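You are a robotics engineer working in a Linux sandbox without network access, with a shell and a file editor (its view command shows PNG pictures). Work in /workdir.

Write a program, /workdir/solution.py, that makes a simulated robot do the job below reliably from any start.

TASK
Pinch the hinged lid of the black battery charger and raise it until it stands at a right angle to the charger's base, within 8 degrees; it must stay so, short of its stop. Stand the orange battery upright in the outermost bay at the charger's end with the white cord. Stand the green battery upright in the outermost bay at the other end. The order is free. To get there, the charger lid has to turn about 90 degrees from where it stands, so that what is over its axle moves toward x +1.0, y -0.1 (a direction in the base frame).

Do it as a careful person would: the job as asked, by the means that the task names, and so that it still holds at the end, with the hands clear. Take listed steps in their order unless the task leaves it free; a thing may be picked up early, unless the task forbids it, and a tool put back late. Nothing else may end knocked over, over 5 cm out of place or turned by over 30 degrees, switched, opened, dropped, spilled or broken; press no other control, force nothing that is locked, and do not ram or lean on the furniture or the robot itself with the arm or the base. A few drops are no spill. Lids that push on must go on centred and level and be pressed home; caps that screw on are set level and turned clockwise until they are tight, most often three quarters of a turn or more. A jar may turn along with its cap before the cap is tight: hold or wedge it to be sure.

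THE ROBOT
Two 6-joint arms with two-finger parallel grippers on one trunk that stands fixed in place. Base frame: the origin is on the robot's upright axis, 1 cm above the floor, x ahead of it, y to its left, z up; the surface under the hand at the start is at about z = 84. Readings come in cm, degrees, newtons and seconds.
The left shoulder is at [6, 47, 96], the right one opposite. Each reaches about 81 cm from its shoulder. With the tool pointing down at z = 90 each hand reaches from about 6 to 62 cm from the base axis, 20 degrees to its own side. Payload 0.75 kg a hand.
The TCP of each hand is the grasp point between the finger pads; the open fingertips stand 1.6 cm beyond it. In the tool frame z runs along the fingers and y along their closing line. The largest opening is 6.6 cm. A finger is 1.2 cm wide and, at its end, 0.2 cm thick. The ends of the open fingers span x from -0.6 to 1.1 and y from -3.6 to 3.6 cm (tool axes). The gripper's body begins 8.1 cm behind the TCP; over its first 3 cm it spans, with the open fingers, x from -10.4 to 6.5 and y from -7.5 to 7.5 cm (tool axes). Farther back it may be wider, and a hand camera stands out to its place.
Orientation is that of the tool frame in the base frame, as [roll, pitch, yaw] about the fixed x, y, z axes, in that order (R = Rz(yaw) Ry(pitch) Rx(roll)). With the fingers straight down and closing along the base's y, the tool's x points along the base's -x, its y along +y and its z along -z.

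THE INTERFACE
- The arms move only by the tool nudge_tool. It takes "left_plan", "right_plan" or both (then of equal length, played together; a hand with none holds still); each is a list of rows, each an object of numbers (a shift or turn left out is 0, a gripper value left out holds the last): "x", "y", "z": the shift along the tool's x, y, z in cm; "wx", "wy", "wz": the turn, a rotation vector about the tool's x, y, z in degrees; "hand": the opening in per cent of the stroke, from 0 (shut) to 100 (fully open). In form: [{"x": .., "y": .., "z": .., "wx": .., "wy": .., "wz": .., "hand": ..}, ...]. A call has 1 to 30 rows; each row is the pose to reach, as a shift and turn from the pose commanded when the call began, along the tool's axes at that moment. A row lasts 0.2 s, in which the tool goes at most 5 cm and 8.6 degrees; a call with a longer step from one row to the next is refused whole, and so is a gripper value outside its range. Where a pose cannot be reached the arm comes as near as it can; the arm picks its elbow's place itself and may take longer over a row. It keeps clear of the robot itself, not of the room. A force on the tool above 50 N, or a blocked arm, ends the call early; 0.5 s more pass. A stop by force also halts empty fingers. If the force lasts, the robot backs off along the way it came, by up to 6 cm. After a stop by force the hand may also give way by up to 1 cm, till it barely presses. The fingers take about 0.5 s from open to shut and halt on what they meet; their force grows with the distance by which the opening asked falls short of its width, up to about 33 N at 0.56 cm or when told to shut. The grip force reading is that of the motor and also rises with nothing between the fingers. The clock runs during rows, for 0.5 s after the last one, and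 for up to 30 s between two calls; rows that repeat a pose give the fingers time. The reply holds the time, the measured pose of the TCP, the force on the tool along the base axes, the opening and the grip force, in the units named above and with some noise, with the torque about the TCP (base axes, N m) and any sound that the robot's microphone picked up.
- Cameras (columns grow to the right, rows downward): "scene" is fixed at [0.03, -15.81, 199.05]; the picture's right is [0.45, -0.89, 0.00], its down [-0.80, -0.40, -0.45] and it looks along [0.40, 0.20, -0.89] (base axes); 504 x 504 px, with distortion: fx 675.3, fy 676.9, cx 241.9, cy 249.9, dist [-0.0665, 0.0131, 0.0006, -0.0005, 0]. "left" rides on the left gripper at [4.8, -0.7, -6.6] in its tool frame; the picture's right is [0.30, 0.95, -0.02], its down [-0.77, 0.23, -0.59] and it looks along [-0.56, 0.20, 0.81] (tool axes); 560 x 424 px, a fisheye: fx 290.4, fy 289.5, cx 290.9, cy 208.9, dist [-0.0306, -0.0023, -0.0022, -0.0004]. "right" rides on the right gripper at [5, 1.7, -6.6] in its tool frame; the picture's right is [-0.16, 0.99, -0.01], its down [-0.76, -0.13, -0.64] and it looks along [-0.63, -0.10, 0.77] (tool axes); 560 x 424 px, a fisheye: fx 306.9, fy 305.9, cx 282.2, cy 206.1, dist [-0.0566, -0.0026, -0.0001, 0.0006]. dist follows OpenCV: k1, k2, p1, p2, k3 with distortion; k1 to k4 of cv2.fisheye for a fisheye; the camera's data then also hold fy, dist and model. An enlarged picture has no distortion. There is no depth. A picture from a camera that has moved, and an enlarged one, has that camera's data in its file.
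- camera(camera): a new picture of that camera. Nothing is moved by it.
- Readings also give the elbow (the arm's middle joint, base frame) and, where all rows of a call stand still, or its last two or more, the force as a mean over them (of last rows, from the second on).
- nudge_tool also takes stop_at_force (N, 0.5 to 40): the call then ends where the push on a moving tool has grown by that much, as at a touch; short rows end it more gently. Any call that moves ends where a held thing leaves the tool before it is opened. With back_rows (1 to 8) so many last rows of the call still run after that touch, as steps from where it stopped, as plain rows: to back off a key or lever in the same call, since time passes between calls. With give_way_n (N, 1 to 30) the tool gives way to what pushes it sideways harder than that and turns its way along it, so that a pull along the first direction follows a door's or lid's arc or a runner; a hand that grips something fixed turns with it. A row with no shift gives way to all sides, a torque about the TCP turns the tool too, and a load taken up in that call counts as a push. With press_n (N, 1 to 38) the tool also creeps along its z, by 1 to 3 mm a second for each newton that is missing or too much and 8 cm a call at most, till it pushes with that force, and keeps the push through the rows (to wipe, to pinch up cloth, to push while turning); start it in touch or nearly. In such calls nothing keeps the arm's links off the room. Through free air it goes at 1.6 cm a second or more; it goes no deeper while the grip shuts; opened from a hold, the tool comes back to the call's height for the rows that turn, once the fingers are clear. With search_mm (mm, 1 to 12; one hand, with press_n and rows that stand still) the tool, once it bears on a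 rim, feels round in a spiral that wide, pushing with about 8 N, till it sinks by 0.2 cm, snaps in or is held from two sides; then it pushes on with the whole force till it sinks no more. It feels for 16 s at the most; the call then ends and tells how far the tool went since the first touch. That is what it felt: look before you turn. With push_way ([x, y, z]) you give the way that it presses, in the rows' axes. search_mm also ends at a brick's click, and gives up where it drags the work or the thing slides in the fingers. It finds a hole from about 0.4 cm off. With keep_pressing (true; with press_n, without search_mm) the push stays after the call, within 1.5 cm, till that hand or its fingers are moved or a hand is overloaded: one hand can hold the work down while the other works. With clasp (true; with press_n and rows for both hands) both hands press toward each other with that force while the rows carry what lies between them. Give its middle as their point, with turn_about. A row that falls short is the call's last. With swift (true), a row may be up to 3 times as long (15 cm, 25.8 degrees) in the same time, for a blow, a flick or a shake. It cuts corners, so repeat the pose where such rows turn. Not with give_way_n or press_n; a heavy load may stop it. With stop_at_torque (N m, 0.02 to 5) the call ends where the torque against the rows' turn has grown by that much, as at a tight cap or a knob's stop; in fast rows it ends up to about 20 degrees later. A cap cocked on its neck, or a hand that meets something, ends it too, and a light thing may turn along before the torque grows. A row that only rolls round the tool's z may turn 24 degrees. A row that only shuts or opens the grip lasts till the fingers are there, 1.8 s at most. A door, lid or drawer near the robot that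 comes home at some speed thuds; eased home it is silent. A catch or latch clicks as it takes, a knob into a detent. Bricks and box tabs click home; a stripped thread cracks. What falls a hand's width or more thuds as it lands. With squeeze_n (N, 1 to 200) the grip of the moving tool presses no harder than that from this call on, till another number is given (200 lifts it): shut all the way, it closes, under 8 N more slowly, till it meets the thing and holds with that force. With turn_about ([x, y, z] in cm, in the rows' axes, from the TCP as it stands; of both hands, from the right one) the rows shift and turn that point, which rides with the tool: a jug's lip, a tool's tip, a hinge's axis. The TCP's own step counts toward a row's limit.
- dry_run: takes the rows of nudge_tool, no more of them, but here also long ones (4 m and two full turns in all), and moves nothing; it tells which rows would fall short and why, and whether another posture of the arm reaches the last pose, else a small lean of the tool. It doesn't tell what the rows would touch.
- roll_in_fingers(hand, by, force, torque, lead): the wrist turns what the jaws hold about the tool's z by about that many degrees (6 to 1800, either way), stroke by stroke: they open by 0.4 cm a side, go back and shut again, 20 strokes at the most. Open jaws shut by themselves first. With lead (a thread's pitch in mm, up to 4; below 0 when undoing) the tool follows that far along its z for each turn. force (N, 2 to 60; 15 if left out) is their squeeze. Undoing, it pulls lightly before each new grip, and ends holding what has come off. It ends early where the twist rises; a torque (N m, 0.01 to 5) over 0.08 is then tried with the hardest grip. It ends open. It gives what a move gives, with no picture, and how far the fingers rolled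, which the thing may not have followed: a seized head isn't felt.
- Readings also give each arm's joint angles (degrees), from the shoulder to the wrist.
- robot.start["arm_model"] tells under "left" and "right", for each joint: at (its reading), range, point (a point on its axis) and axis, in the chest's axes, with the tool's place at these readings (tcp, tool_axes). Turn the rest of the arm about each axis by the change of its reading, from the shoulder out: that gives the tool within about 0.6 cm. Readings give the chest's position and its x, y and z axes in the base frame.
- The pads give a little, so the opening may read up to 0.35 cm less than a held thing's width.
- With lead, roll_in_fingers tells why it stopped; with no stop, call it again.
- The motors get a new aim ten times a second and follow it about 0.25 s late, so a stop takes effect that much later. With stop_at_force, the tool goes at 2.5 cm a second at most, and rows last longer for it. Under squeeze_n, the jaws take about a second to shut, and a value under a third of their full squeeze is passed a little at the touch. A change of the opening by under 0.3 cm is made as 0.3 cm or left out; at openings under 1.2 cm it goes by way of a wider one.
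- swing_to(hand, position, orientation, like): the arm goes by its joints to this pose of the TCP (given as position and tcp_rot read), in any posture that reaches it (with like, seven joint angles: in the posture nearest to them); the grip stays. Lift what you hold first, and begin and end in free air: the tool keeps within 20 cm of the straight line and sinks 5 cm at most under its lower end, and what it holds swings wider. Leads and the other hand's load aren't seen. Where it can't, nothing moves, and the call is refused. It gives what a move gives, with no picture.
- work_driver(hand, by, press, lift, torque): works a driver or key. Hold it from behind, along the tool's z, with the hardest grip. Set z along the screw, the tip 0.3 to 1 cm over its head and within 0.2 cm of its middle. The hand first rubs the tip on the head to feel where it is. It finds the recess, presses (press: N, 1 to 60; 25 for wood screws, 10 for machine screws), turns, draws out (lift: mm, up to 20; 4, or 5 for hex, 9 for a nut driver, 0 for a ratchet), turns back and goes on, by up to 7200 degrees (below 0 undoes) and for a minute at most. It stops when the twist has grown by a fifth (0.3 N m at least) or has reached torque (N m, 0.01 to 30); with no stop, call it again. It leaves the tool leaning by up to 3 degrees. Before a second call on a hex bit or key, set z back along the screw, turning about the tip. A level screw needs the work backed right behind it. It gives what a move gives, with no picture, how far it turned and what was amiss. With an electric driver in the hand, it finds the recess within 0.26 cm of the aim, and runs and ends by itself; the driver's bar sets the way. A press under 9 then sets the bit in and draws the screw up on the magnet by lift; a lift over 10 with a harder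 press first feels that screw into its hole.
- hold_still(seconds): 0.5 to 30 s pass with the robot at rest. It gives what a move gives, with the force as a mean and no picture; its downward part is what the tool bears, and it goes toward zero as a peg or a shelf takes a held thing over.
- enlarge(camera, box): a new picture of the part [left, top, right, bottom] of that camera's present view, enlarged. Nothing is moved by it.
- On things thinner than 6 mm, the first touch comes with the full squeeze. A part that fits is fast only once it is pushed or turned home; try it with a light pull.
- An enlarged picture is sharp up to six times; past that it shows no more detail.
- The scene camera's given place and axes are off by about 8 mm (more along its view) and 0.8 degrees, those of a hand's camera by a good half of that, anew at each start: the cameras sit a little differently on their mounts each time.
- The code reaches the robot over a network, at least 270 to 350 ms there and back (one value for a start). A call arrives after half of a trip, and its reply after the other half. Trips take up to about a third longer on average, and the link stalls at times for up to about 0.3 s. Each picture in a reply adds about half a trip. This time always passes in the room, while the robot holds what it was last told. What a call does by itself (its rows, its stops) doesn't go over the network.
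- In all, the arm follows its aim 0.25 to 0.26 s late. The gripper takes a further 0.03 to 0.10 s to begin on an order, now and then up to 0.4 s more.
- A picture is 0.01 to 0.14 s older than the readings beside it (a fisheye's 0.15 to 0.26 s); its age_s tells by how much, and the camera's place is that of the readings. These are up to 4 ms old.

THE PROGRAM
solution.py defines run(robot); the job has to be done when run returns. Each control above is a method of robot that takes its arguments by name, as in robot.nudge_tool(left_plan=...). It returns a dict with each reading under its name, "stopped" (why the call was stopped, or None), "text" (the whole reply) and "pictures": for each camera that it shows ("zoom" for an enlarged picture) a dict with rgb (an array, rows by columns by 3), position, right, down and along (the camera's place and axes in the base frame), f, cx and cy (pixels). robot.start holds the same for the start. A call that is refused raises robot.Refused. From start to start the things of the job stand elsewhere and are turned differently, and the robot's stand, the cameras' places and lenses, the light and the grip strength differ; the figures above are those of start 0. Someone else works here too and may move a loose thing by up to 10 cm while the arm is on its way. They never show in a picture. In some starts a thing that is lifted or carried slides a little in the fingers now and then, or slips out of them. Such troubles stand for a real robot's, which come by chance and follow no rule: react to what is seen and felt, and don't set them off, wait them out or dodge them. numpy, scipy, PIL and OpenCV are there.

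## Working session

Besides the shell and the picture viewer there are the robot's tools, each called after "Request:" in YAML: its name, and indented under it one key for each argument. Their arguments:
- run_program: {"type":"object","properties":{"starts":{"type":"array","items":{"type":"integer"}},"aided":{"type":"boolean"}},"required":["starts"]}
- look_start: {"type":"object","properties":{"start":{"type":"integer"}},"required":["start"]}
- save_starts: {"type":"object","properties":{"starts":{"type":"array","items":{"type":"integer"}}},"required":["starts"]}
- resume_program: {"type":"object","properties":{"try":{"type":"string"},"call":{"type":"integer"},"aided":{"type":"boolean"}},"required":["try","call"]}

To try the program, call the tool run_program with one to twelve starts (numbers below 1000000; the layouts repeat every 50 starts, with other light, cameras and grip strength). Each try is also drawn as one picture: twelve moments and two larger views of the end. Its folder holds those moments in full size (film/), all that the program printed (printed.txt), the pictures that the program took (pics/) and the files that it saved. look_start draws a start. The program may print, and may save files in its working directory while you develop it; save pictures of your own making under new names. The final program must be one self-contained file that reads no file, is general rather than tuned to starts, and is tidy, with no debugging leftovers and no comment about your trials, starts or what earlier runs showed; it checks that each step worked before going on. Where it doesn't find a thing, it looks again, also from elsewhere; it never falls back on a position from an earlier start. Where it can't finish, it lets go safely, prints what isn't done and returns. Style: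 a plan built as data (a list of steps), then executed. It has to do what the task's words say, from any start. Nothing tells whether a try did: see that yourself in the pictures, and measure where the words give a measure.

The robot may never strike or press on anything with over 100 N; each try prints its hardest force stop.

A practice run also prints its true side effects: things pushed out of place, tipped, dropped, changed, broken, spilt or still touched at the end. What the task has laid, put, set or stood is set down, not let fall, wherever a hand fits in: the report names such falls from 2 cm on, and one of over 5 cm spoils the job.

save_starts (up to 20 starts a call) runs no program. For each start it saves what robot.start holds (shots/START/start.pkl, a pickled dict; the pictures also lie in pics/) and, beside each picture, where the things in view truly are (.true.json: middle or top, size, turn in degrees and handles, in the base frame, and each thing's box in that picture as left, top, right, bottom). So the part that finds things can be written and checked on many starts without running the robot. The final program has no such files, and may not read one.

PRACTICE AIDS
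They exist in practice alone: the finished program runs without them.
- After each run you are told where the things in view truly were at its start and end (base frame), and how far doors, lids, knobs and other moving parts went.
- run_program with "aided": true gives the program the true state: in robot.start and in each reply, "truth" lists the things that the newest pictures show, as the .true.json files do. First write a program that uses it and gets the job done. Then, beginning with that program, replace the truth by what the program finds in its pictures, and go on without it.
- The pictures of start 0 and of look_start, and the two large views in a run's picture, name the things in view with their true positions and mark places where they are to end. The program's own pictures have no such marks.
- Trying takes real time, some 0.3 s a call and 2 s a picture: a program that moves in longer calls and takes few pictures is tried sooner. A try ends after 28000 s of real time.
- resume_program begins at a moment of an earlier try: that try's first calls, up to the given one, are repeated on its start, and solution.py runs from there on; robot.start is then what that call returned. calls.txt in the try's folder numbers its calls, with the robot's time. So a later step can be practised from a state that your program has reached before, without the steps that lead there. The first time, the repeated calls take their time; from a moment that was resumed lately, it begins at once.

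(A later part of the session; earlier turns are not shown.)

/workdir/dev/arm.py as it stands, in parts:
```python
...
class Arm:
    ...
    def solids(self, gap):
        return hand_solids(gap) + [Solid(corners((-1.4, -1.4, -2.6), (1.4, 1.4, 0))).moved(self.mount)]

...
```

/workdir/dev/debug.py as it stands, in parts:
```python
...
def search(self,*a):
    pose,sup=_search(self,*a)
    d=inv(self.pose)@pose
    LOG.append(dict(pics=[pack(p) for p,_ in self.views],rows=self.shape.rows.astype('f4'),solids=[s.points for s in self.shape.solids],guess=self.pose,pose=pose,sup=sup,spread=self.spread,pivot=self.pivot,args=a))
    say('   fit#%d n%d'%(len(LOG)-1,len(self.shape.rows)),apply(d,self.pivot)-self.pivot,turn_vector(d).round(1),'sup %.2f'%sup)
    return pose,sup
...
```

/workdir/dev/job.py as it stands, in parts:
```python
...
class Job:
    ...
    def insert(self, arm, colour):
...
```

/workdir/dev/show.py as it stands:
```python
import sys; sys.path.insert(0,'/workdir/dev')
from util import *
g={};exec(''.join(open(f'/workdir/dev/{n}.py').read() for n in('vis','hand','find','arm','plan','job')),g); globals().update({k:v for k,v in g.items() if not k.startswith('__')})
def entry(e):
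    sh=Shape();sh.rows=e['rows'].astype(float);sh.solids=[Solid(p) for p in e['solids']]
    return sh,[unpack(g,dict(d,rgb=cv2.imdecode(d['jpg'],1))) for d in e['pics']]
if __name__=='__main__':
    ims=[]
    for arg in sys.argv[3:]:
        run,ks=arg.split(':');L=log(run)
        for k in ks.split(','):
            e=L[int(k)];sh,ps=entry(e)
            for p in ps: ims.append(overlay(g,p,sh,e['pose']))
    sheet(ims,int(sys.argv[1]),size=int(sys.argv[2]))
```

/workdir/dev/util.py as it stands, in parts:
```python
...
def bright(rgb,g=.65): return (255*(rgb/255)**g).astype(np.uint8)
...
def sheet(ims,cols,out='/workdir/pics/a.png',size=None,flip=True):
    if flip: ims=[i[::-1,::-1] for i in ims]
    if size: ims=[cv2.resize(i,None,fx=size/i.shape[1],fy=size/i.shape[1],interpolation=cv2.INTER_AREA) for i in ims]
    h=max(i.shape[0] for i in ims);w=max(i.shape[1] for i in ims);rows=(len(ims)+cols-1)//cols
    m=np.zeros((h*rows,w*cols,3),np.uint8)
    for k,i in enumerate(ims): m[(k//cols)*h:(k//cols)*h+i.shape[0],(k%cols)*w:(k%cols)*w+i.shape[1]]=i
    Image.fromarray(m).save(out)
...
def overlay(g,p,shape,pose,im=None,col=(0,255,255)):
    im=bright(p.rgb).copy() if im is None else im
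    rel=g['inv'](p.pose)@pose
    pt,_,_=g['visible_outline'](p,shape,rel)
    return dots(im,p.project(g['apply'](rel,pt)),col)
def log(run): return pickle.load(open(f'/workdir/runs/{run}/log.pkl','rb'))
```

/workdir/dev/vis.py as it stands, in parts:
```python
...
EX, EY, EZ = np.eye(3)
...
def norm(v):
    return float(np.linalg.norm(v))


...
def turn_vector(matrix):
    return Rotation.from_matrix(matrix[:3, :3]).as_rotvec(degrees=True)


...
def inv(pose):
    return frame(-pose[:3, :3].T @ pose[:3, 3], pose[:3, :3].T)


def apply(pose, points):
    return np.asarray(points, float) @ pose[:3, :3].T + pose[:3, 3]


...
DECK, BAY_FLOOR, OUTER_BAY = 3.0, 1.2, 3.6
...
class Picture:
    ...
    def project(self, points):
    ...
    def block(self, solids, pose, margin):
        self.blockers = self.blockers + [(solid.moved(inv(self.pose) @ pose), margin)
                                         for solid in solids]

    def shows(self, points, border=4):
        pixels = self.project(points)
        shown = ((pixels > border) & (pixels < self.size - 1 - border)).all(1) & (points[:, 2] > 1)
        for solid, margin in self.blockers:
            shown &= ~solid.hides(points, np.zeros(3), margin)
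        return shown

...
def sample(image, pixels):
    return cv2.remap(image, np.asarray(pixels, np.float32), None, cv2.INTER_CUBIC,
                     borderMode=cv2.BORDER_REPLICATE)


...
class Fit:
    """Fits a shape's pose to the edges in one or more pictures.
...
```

View /workdir/pics/a.png

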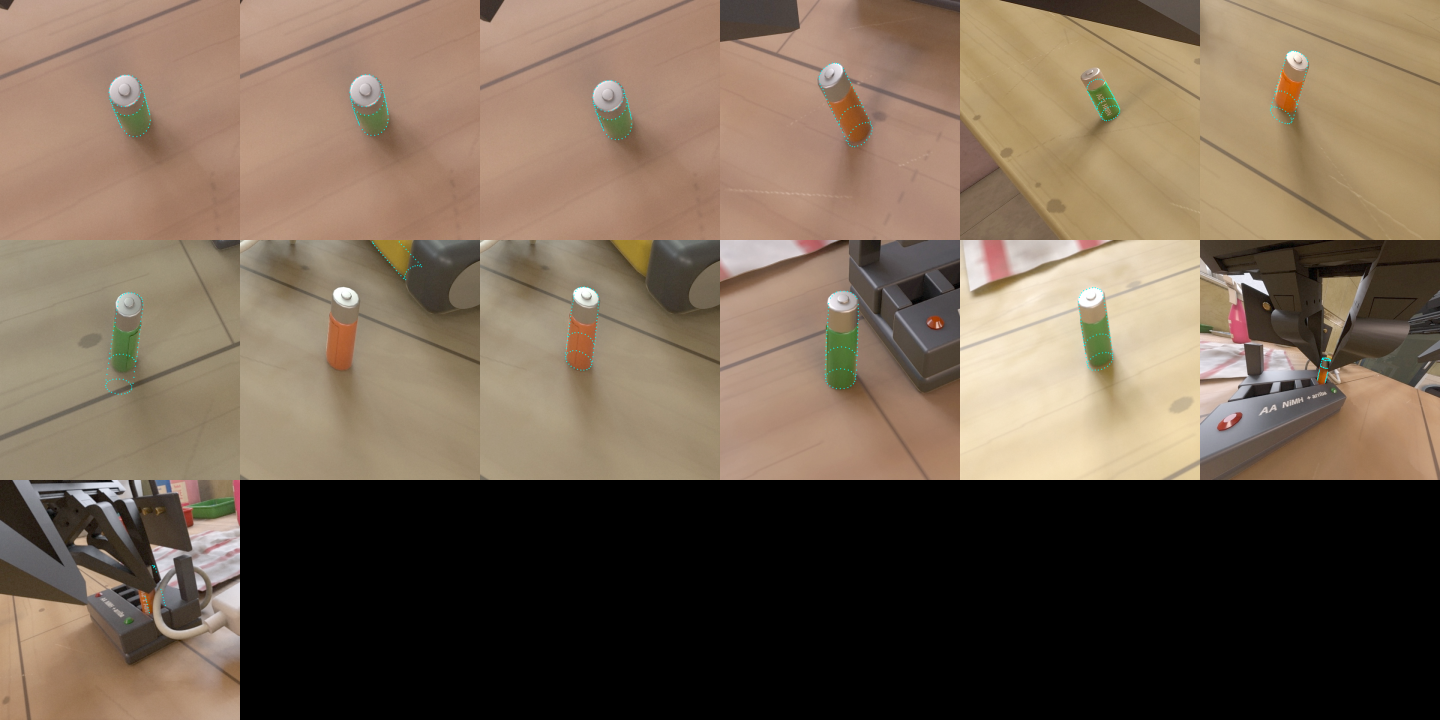

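```bash
cd /workdir && awk '$0 ~ /30[6-9]\.|31[0-3]\./' runs/012_start3/calls.txt | cut -c1-200 | head; ls runs/012_start3; f(){ grep -v 'fit#\|  sight' runs/$1/trace.txt | cut -c1-${2:-170}; }; f 012_start15 130; for s in 21 10 8 20 0; do echo $s; grep 'creep\|MEASURE' runs/012_start$s/trace.txt | awk '/creep/{printf "[%s %s %s] ",$2,$3,$4} /MEAS/{printf "h%s ",$6} END{print ""}'; done
```

```text
204 306.1 s nudge_tool
205 307.1 s nudge_tool
206 308.7 s nudge_tool
207 311.3 s nudge_tool
208 313.0 s nudge_tool
calls.txt
film
film.png
log.pkl
pics
printed.txt
solution.py
trace.txt
SURVEY t 11.8 [41.62  2.7  85.  ] yaw -0.1 lid -0.1 set() cord -1 [(array([-0.65,  0.32, -0.74]), array([ 0.6, -0.8,  4.3])), (arr
FOUND orange (array([-6.89, -3.79,  0.01]), array([0., 0., 1.]))
FOUND green (array([-9.27, 23.88, -0.2 ]), array([0., 0., 1.]))
SURVEY t 91.2 [41.62  2.7  85.  ] yaw -0.1 lid 91.0 set() cord -1 [(array([-0.89,  0.24, -0.71]), array([ 0.6, -0.8,  4. ])), (arr
FOUND orange (array([-7.04, -3.93, -0.12]), array([0., 0., 1.]))
PICKED right 1.23 [59. 34. 83. -8. 34. 13.]
 MEASURE t 123.6 orange h 1.34 miss [66.13 11.09] mm tilt 1.2 held [ 0.38 -0.04  0.75] [-0.51 -0.   -0.86] 1.23 []
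 MEASURE t 131.5 orange h 1.00 miss [19.79  1.35] mm tilt 0.4 held [ 0.37 -0.05  0.77] [-0.5   0.   -0.87] 1.23 []
  creep 0.7 True 37 -0.9,-0.4,8.7 -0.9,-0.4,8.7 -0.9,-0.4,8.7 -0.9,-0.3,8.7 -0.9,-0.3,8.7 0.2,0.8,5.9 0.1,0.6,6.0 0.1,0.6,6.0 0.1,
 MEASURE t 181.8 orange h 0.58 miss [0.03 0.13] mm tilt 0.1 held [ 0.39 -0.04  0.73] [-0.5   0.   -0.86] 1.23 []
  creep -0.35 True 11 -0.5,-0.6,6.2 -0.5,-0.3,5.1 -0.3,-0.0,3.8 -0.3,-0.3,2.7 0.4,0.6,0.1 0.2,0.2,0.3 -0.2,-0.2,0.7 -0.4,0.1,-0.8 
 MEASURE t 197.8 orange h -0.47 miss [-0.35 -0.55] mm tilt 0.4 held [ 0.39 -0.04  0.75] [-0.51 -0.   -0.86] 1.23 []
 MEASURE t 202.3 orange h -1.67 miss [-1.14 -2.66] mm tilt 0.3 held [ 0.38 -0.03  0.77] [-0.51  0.01 -0.86] 1.23 []
SURVEY t 215.7 [41.62  2.7  85.  ] yaw -0.1 lid 90.9 {'orange'} cord -1 [(array([-0.76,  0.49, -0.77]), array([ 0.8, -0.8,  4.5]))
FOUND green (array([-9.42, 24.03, -0.22]), array([0., 0., 1.]))
PICKED left 1.23 [-43.   2. 127.  19.  24. -34.]
 MEASURE t 247.7 green h 0.44 miss [64.64 -9.82] mm tilt 0.6 held [0.67 0.05 1.26] [-0.5   0.   -0.87] 1.23 []
 MEASURE t 255.5 green h 1.11 miss [27.26  3.92] mm tilt 3.1 held [0.72 0.01 1.06] [-0.52 -0.04 -0.85] 1.23 []
  creep 0.7 True 5 -1.1,0.6,9.6 -1.3,0.7,9.6 -1.4,1.0,10.0 -1.0,0.7,8.1 -0.3,-0.1,6.3
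 MEASURE t 266.1 green h 0.36 miss [ 26.52 -17.05] mm tilt 33.0 held [ 2.06 -0.09  1.39] [-0.9   0.   -0.43] 1.23 []
  creep 0.7 True 3 1.6,1.5,3.7 0.1,0.9,3.8 -0.3,0.2,3.6
 MEASURE t 277.2 green h -0.15 miss [  1.51 -10.25] mm tilt 8.7 held [ 2.13 -0.    1.36] [-0.92 -0.07 -0.38] 1.23 []
  creep 0.7 True 32 -0.4,-1.4,5.6 -0.4,-1.4,5.6 -0.5,-1.8,5.4 0.6,-0.3,6.1 0.6,-0.3,6.1 0.6,-0.3,6.1 -0.6,0.7,8.0 -0.6,0.7,8.0 -0.
 MEASURE t 321.5 green h 0.88 miss [ 3.11 -3.08] mm tilt 7.8 held [ 1.96 -0.    1.34] [-0.97 -0.04 -0.25] 1.23 []
  creep 0.7 True 9 1.0,1.7,15.3 0.6,1.2,13.9 0.0,-0.5,12.5 -0.2,-0.4,11.0 -0.4,-0.8,9.2 -0.4,-0.8,9.2 -0.3,-0.8,9.1 0.5,-0.0,7.8 0
 MEASURE t 337.0 green h 0.70 miss [ 8.24 -5.72] mm tilt 15.6 held [1.96 0.02 1.38] [-1.    0.01  0.02] 1.23 []
  creep -0.35 True 34 8.2,-6.0,4.5 7.8,-5.3,3.6 6.9,-3.9,4.9 5.6,-3.6,4.3 4.4,-2.0,4.8 3.2,-1.4,4.1 1.5,-1.1,4.4 0.1,-0.8,4.8 -0.2
 MEASURE t 381.7 green h -0.37 miss [-0.05 -0.47] mm tilt 17.4 held [1.93 0.03 1.43] [-1.    0.01  0.05] 1.23 []
 MEASURE t 386.1 green h -0.82 miss [0.22 0.45] mm tilt 18.8 held [1.96 0.05 1.39] [-1.   -0.    0.09] 1.23 []
 MEASURE t 390.3 green h -0.79 miss [-0.14  0.27] mm tilt 19.3 held [1.91 0.07 1.34] [-0.99 -0.03  0.11] 1.23 []
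 MEASURE t 394.4 green h -0.79 miss [-0.1   0.04] mm tilt 20.4 held [1.9  0.1  1.32] [-0.99 -0.04  0.15] 1.23 []
  creep 0.7 True 12 2.1,1.4,9.6 1.5,1.0,9.7 0.5,0.6,9.8 0.5,0.5,9.3 -0.5,-1.0,7.8 -0.8,-1.5,5.6 -0.3,-1.3,5.0 0.2,-0.7,4.4 0.2,-0.
 MEASURE t 420.8 green h 0.19 miss [-1.18 -1.1 ] mm tilt 11.5 held [1.86 0.11 1.3 ] [-0.99 -0.05  0.15] 1.23 []
  creep 0.7 True 0 
 MEASURE t 425.5 green h -0.72 miss [-0.39  1.56] mm tilt 2.6 held [1.76 0.08 1.49] [-1.   -0.04 -0.03] 1.23 []
  creep 0.7 True 4 4.0,-1.4,2.0 2.2,-1.1,3.7 0.8,-0.2,6.1 -0.2,-0.2,6.9
 MEASURE t 434.4 green h 0.63 miss [-4.52  1.56] mm tilt 6.5 held [1.8  0.09 1.56] [-0.99 -0.04 -0.09] 1.23 []
  creep 0.7 False 6 1.7,-6.0,0.3 1.3,-5.3,0.2 1.1,-4.5,-0.0 0.7,-3.0,-0.0 -0.2,-1.9,0.1 -0.5,-1.2,0.1
 MEASURE t 446.3 green h 0.04 miss [-3.77  0.55] mm tilt 5.7 held [1.67 0.11 1.59] [-0.98 -0.06 -0.18] 1.23 []
  creep -0.35 True 6 -3.2,1.7,0.2 -2.6,1.8,-0.0 -1.8,1.1,-0.5 0.6,0.1,-3.3 0.6,0.2,-3.4 0.9,0.4,-3.5
 MEASURE t 456.1 green h -0.05 miss [-3.7   1.08] mm tilt 3.6 held [1.37 0.09 1.58] [-0.95 -0.05 -0.31] 1.26 []
  creep 0.7 True 0 
 MEASURE t 467.1 green h 0.05 miss [3.52 2.88] mm tilt 8.3 held [1.09 0.03 1.5 ] [-0.94  0.01 -0.35] 1.23 []
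  creep 0.7 True 0 
 MEASURE t 471.8 green h -0.88 miss [-0.26  0.17] mm tilt 12.7 held [1.   0.08 1.59] [-0.94  0.   -0.34] 1.23 []
  creep -0.35 True 0 
 MEASURE t 471.8 green h -0.89 miss [-0.44  0.11] mm tilt 12.1 held [1.03 0.06 1.57] [-0.94 -0.   -0.35] 1.23 []
 MEASURE t 478.5 green h -1.38 miss [ 1.66 -0.72] mm tilt 17.3 held [0.94 0.04 1.62] [-0.9   0.01 -0.43] 1.23 []
SURVEY t 492.3 [41.62  2.7  85.  ] yaw -0.1 lid 90.8 {'orange', 'green'} cord -1 [(array([-1.19, -1.13, -0.71]), array([-0.2, -0.9
21
h1.40 h0.91 [0.7 True 5] h0.30 [0.7 True 5] h-0.23 [-0.35 True 4] h-0.70 h-1.84 h0.85 h0.97 [0.7 True 6] h0.27 [-0.35 True 17] h-0.46 h-1.83 
10
h0.75 h0.85 [0.7 True 31] h0.53 [-0.35 True 24] h-0.40 h-1.58 h0.84 h0.93 [0.7 True 20] h0.51 [-0.35 True 17] h-0.45 h-1.77 
8
h0.94 h0.97 [0.7 True 23] h0.44 [-0.35 True 11] h-0.43 h-1.83 h1.10 h0.84 [0.7 True 16] h0.44 [-0.35 True 23] h-0.58 h-1.79 
20
h0.93 h0.88 [0.7 True 6] h0.48 [-0.35 True 9] h-0.50 h-1.40 h1.55 h0.86 [0.7 True 8] h0.61 [0.7 True 9] h0.53 [-0.35 True 18] h-0.55 h-1.69 
0
h0.85 h0.96 [0.7 True 11] h0.51 [0.7 True 9] h0.56 [-0.35 True 10] h-0.42 h-1.73 h1.12 h0.82 [0.7 True 19] h0.32 [-0.35 True 8] h-0.44 h-1.74 
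```

```bash
cd /workdir && grep creep runs/012_start15/trace.txt | head -3 | cut -c1-800
```

```text
  creep 0.7 True 37 -0.9,-0.4,8.7 -0.9,-0.4,8.7 -0.9,-0.4,8.7 -0.9,-0.3,8.7 -0.9,-0.3,8.7 0.2,0.8,5.9 0.1,0.6,6.0 0.1,0.6,6.0 0.1,0.6,6.0 0.9,0.1,6.0 0.9,0.1,6.2 0.9,0.1,6.2 0.2,-0.6,7.2 0.2,-0.6,7.2 0.2,-0.6,7.2 0.2,-0.6,7.2 -0.5,0.0,7.5 -0.5,0.0,7.5 -0.5,0.0,7.5 -0.5,0.0,7.5 -0.5,0.0,7.5 -0.5,0.0,7.4 -0.5,0.0,7.4 -0.2,-0.2,7.4 0.3,0.6,5.0 0.3,0.6,5.0 0.3,0.6,5.0 0.3,0.6,5.0 0.3,0.6,5.0 0.3,0.6,5.0 0.3,-0.4,6.5 0.3,-0.4,6.5 0.3,-0.4,6.5 0.3,-0.4,6.5 0.3,-0.4,6.5 0.3,-0.4,6.5 0.1,-0.2,6.5
  creep -0.35 True 11 -0.5,-0.6,6.2 -0.5,-0.3,5.1 -0.3,-0.0,3.8 -0.3,-0.3,2.7 0.4,0.6,0.1 0.2,0.2,0.3 -0.2,-0.2,0.7 -0.4,0.1,-0.8 0.2,0.7,-2.8 -0.2,0.3,-2.7 -0.1,-0.1,-4.5
  creep 0.7 True 5 -1.1,0.6,9.6 -1.3,0.7,9.6 -1.4,1.0,10.0 -1.0,0.7,8.1 -0.3,-0.1,6.3
```

```bash
cd /workdir && grep -n -A22 'FOUND green (array(\[-9.42' runs/012_start15/trace.txt | grep n108; grep -B1 'MEASURE t 266\|MEASURE t 337' runs/012_start15/trace.txt | grep fit
```

```text
85-   fit#49 n108 [-0.18 -0.21 -0.06] [0.4 0.7 0. ] sup 0.83
86-   fit#50 n108 [-0.15  0.04  0.11] [0.3 0.7 0. ] sup 0.84
87-   fit#51 n108 [-0.05 -0.01  0.05] [0.3 0.5 0. ] sup 0.80
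93-   fit#54 n108 [-0.1   0.11 -0.68] [-0.3  0.  -0. ] sup 0.52
99-   fit#57 n108 [-0.15  0.04  0.15] [ 3.3  0.1 -0. ] sup 0.42
106-   fit#60 n108 [ 0.1  -0.06  0.08] [ 3.4  2.1 -0. ] sup 0.40
   fit#61 n108 [-0.92  0.33 -0.98] [13.7 29.9  0. ] sup 0.60
   fit#70 n108 [ 0.05 -0.   -0.02] [ 5.5 15.   0. ] sup 0.66
```

```bash
cd /workdir && cat > dev/show2.py <<'E'
import sys; sys.path.insert(0,'/workdir/dev')
from show import *
ims=[]
for arg in sys.argv[3:]:
    run,ks=arg.split(':');L=log(run)
    for k in ks.split(','):
        e=L[int(k)];sh,ps=entry(e)
        for p in ps:
            im=overlay(g,p,sh,e['pose']);c=apply(inv(p.pose)@e['pose'],2.6*EZ);u,v=p.project(c).astype(int);r=int(4*p.focal[0]/norm(c))
            im=np.pad(im,((400,400),(400,400),(0,0)))[v+400-r:v+400+r,u+400-r:u+400+r];ims.append(im)
sheet(ims,int(sys.argv[1]),size=int(sys.argv[2]))
E
python3 dev/show2.py 4 340 012_start15:54,57,61,70
```

```text
(no output)
```

View /workdir/pics/a.png

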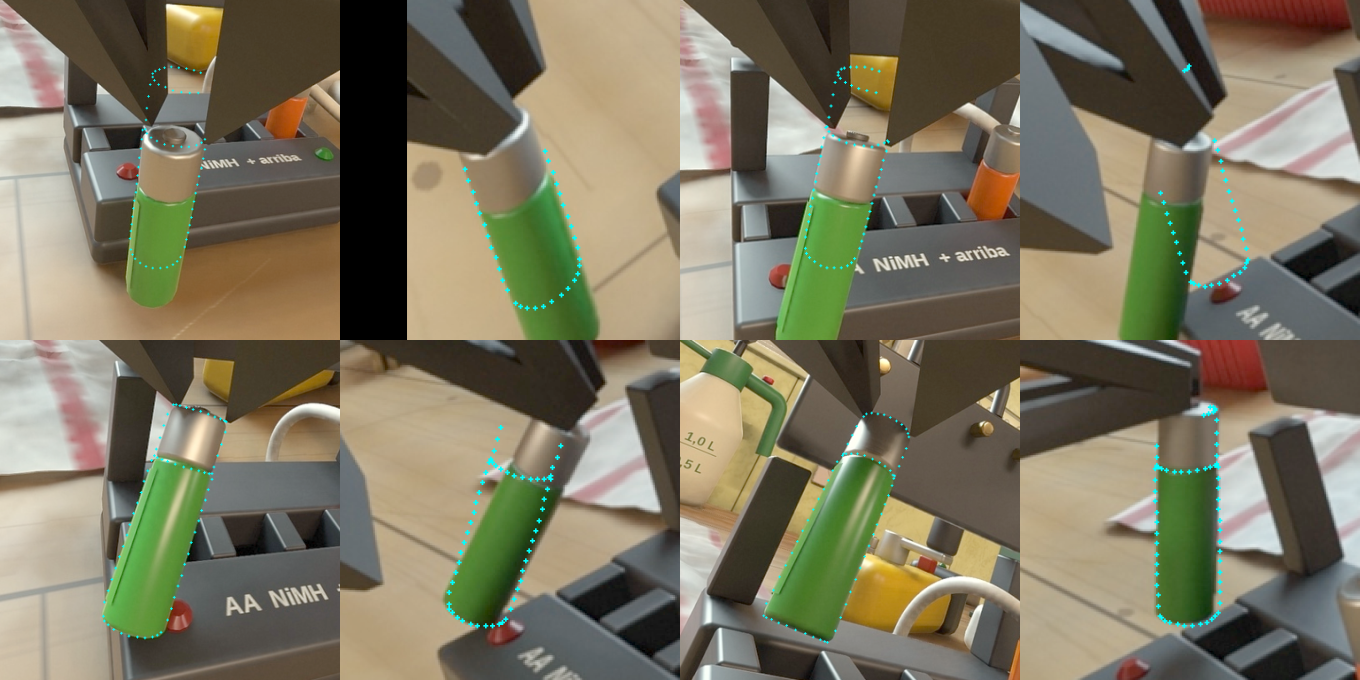

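```bash
cd /workdir && cat > /tmp/a.py <<'E'
import sys,glob,os; sys.path.insert(0,'/workdir/dev')
from show import *
def cord_share(picture, charger, side):
    end=[(x,5.5*side,z) for x in np.arange(-3.3,3.4,.15) for z in np.arange(1.5,2.8,.15)]
    top=[(x,y*side,DECK) for x in np.arange(-1.5,3.4,.15) for y in np.arange(1,5.3,.15)]
    post=[(x,5.5*side,z) for x in np.arange(2.7,3.5,.15) for z in np.arange(3,6.5,.15)]
    points=apply(inv(picture.pose)@charger,end+top+post)
    white=sample(picture.log.min(2),picture.project(points[picture.shows(points)])[None])
    return np.mean(white>np.median(white)+.35),np.percentile(white,97)-np.percentile(white,75)
ims=[]
for r in sorted(glob.glob('runs/012*')):
    L=log(r[5:]);S=[(k,e) for k,e in enumerate(L) if 'arm' in e];last={};J=[];A=[];O=[]
    for k,e in S:
        off=(e['true']-e['read'])[:3,3];sk=e['read'][:3,:3].T@e['true'][:3,:3]
        if e['arm'] in last: J.append(norm(off-last[e['arm']][0]));A.append(norm(turn_vector(sk.T@last[e['arm']][1])))
        last[e['arm']]=off,sk;O.append((norm(off),norm(turn_vector(sk))))
    print(r[5:],'jump',np.sort(J)[-3:],'turn',np.sort(A)[-3:],'max',np.max(O,0),'minsup',np.sort([e['sup'] for k,e in S])[:3],'cord',*[np.array(cord_share(entry(e)[1][0],e['pose'],s)) for (k,e),s in zip(S[:2],(1,-1))])
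    if r[-2:] in('20','10'):
        ims+=[bright(entry(e)[1][0].rgb) for k,e in S if e['arm']=='right' and e['true'][2,3]>103][:3]
sheet(ims,6,size=250)
E
python3 /tmp/a.py
```

```text
012_start0 jump [1.36 1.41 1.66] turn [3.63 3.98 5.41] max [3.68 6.46] minsup [0.61 0.61 0.61] cord [0.02 0.21] [0.45 0.24]
012_start10 jump [0.5  0.72 0.82] turn [2.38 3.03 3.94] max [1.87 2.69] minsup [0.58 0.59 0.59] cord [0.02 0.11] [0.45 0.31]
012_start15 jump [0.9  1.07 1.07] turn [3.15 5.01 5.12] max [1.79 6.86] minsup [0.57 0.59 0.59] cord [0.02 0.12] [0.44 0.21]
012_start17 jump [1.45 1.55 2.21] turn [4.37 4.81 6.15] max [1.5  4.73] minsup [0.57 0.58 0.58] cord [0.02 0.24] [0.44 0.28]
012_start20 jump [1.88 2.23 3.17] turn [4.57 5.69 5.98] max [3.12 6.65] minsup [0.59 0.6  0.6 ] cord [0.02 0.14] [0.45 0.44]
012_start21 jump [2.08 2.1  3.04] turn [5.04 5.4  7.9 ] max [2.68 9.  ] minsup [0.55 0.56 0.56] cord [0.04 0.13] [0.46 0.27]
012_start3 jump [1.05 1.07 1.25] turn [3.25 5.47 5.99] max [2.13 4.4 ] minsup [0.57 0.58 0.58] cord [0.02 0.13] [0.44 0.27]
012_start8 jump [0.97 1.06 1.1 ] turn [2.35 3.08 4.35] max [1.43 4.49] minsup [0.58 0.59 0.6 ] cord [0.02 0.13] [0.44 0.19]
```

View /workdir/pics/a.png

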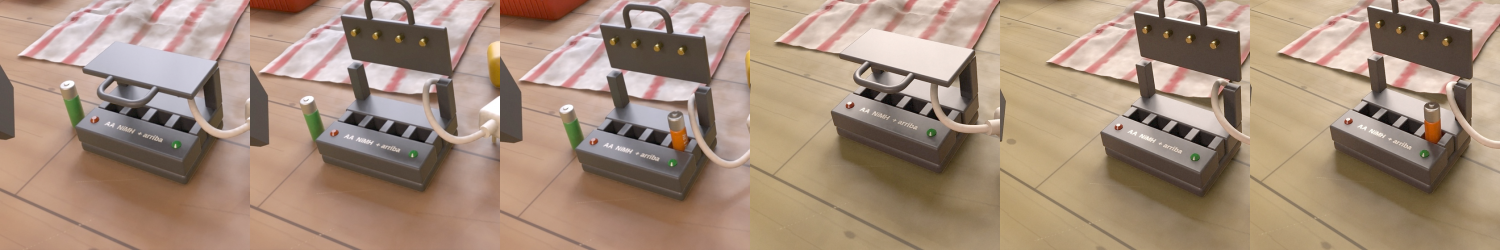

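```bash
cd /workdir && cat > /tmp/a.py <<'E'
import sys,glob,os; sys.path.insert(0,'/workdir/dev')
from show import *
def cord_cover(picture, charger, side):
    faces=(((-1,5.5,1.5),(3.4,5.5,2.7)),((1.1,1,DECK),(3.4,5.2,DECK)),((2.8,5.5,3.2),(3.5,5.5,6.5)),((2.55,4.5,3.2),(2.55,5.3,6.5)))
    cover=[]
    for low,high in faces:
        grid=np.array(list(product(*(np.arange(a,b+.01,.1) for a,b in zip(low,high)))))*[1,side,1]
        points=apply(inv(picture.pose)@charger,grid);points=points[picture.shows(points)]
        if len(points)>10:
            white=sample(picture.log.min(2),picture.project(points)[None])
            cover.append(.01*np.clip(white-np.percentile(white,35)-.3,0,.5).sum())
    return np.array(cover)
for r in sorted(glob.glob('runs/012*')):
    L=log(r[5:]);S=[(k,e) for k,e in enumerate(L) if 'arm' in e and e['true'][2,3]>104];out=[]
    for k,e in S[:4]:
        sh,ps=entry(e);ps[0].block(sh.solids,e['pose'],0.0);ps[0].block(sh.solids[-1:],e['pose'],.15)
        out.append((e['arm'][0],cord_cover(ps[0],e['pose'],1 if e['arm']=='left' else -1)))
    print(r[5:],*[f'{a}{b}' for a,b in out])
L=log('012_start15')
import time
for k in (54,57,60):
    e=L[k];sh,ps=entry(e)
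    for sp,n in (((.4,.4,1.2,6,6,0),150),((.6,.6,1.2,14,14,0),250)):
        t=time.time();pose,sup=Fit(sh,ps,e['guess'],sp,e['pivot']).search(n,10,.1);d=inv(e['guess'])@pose;print(k,apply(d,e['pivot'])-e['pivot'],turn_vector(d),round(sup,2),round(time.time()-t,1))
E
python3 /tmp/a.py
```

```text
012_start0 l[0.06 0.   0.   0.  ] r[0.63 0.   0.   0.08] l[0.05 0.   0.   0.  ] r[0.58 0.   0.   0.02]
012_start10 l[0.11 0.   0.   0.05] r[0.6 0.  0.  0. ] l[0.12 0.   0.   0.  ] r[0.61 0.   0.   0.  ]
012_start15 l[0.1  0.   0.   0.03] r[0.67 0.   0.   0.04] l[0.12 0.   0.   0.  ] r[0.65 0.   0.   0.  ]
012_start17 l[0.05 0.   0.   0.  ] r[0.66 0.   0.   0.  ] l[0.03 0.   0.   0.  ] r[0.65 0.   0.   0.  ]
012_start20 l[0.08 0.   0.   0.01] r[0.63 0.02 0.   0.01] l[0.07 0.   0.   0.  ] r[0.64 0.   0.   0.05]
012_start21 l[0.1 0.  0.  0. ] r[0.59 0.   0.   0.  ] l[0.12 0.   0.   0.  ] r[0.58 0.   0.   0.  ]
012_start3 l[0.14 0.   0.   0.05] r[0.63 0.   0.   0.01] l[0.12 0.   0.   0.  ] r[0.61 0.   0.   0.05]
012_start8 l[0.11 0.   0.   0.04] r[0.61 0.   0.   0.34] l[0.13 0.   0.   0.  ] r[0.47 0.   0.01 0.59]
54 [-0.17  0.14 -2.1 ] [-1.12 -0.28  0.  ] 0.73 0.6
54 [-0.16  0.14 -2.1 ] [-1.13 -0.28  0.  ] 0.73 0.9
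57 [-0.43  0.2  -1.21] [ 4.35  2.54 -0.  ] 0.48 0.6
57 [-0.48  0.24 -1.31] [11.33 23.38 -0.  ] 0.74 0.9
60 [-0.75  0.3  -0.89] [ 6.24 12.13  0.  ] 0.44 0.7
60 [-0.59  0.24 -1.27] [16.3  37.88  0.  ] 0.7 0.9
```

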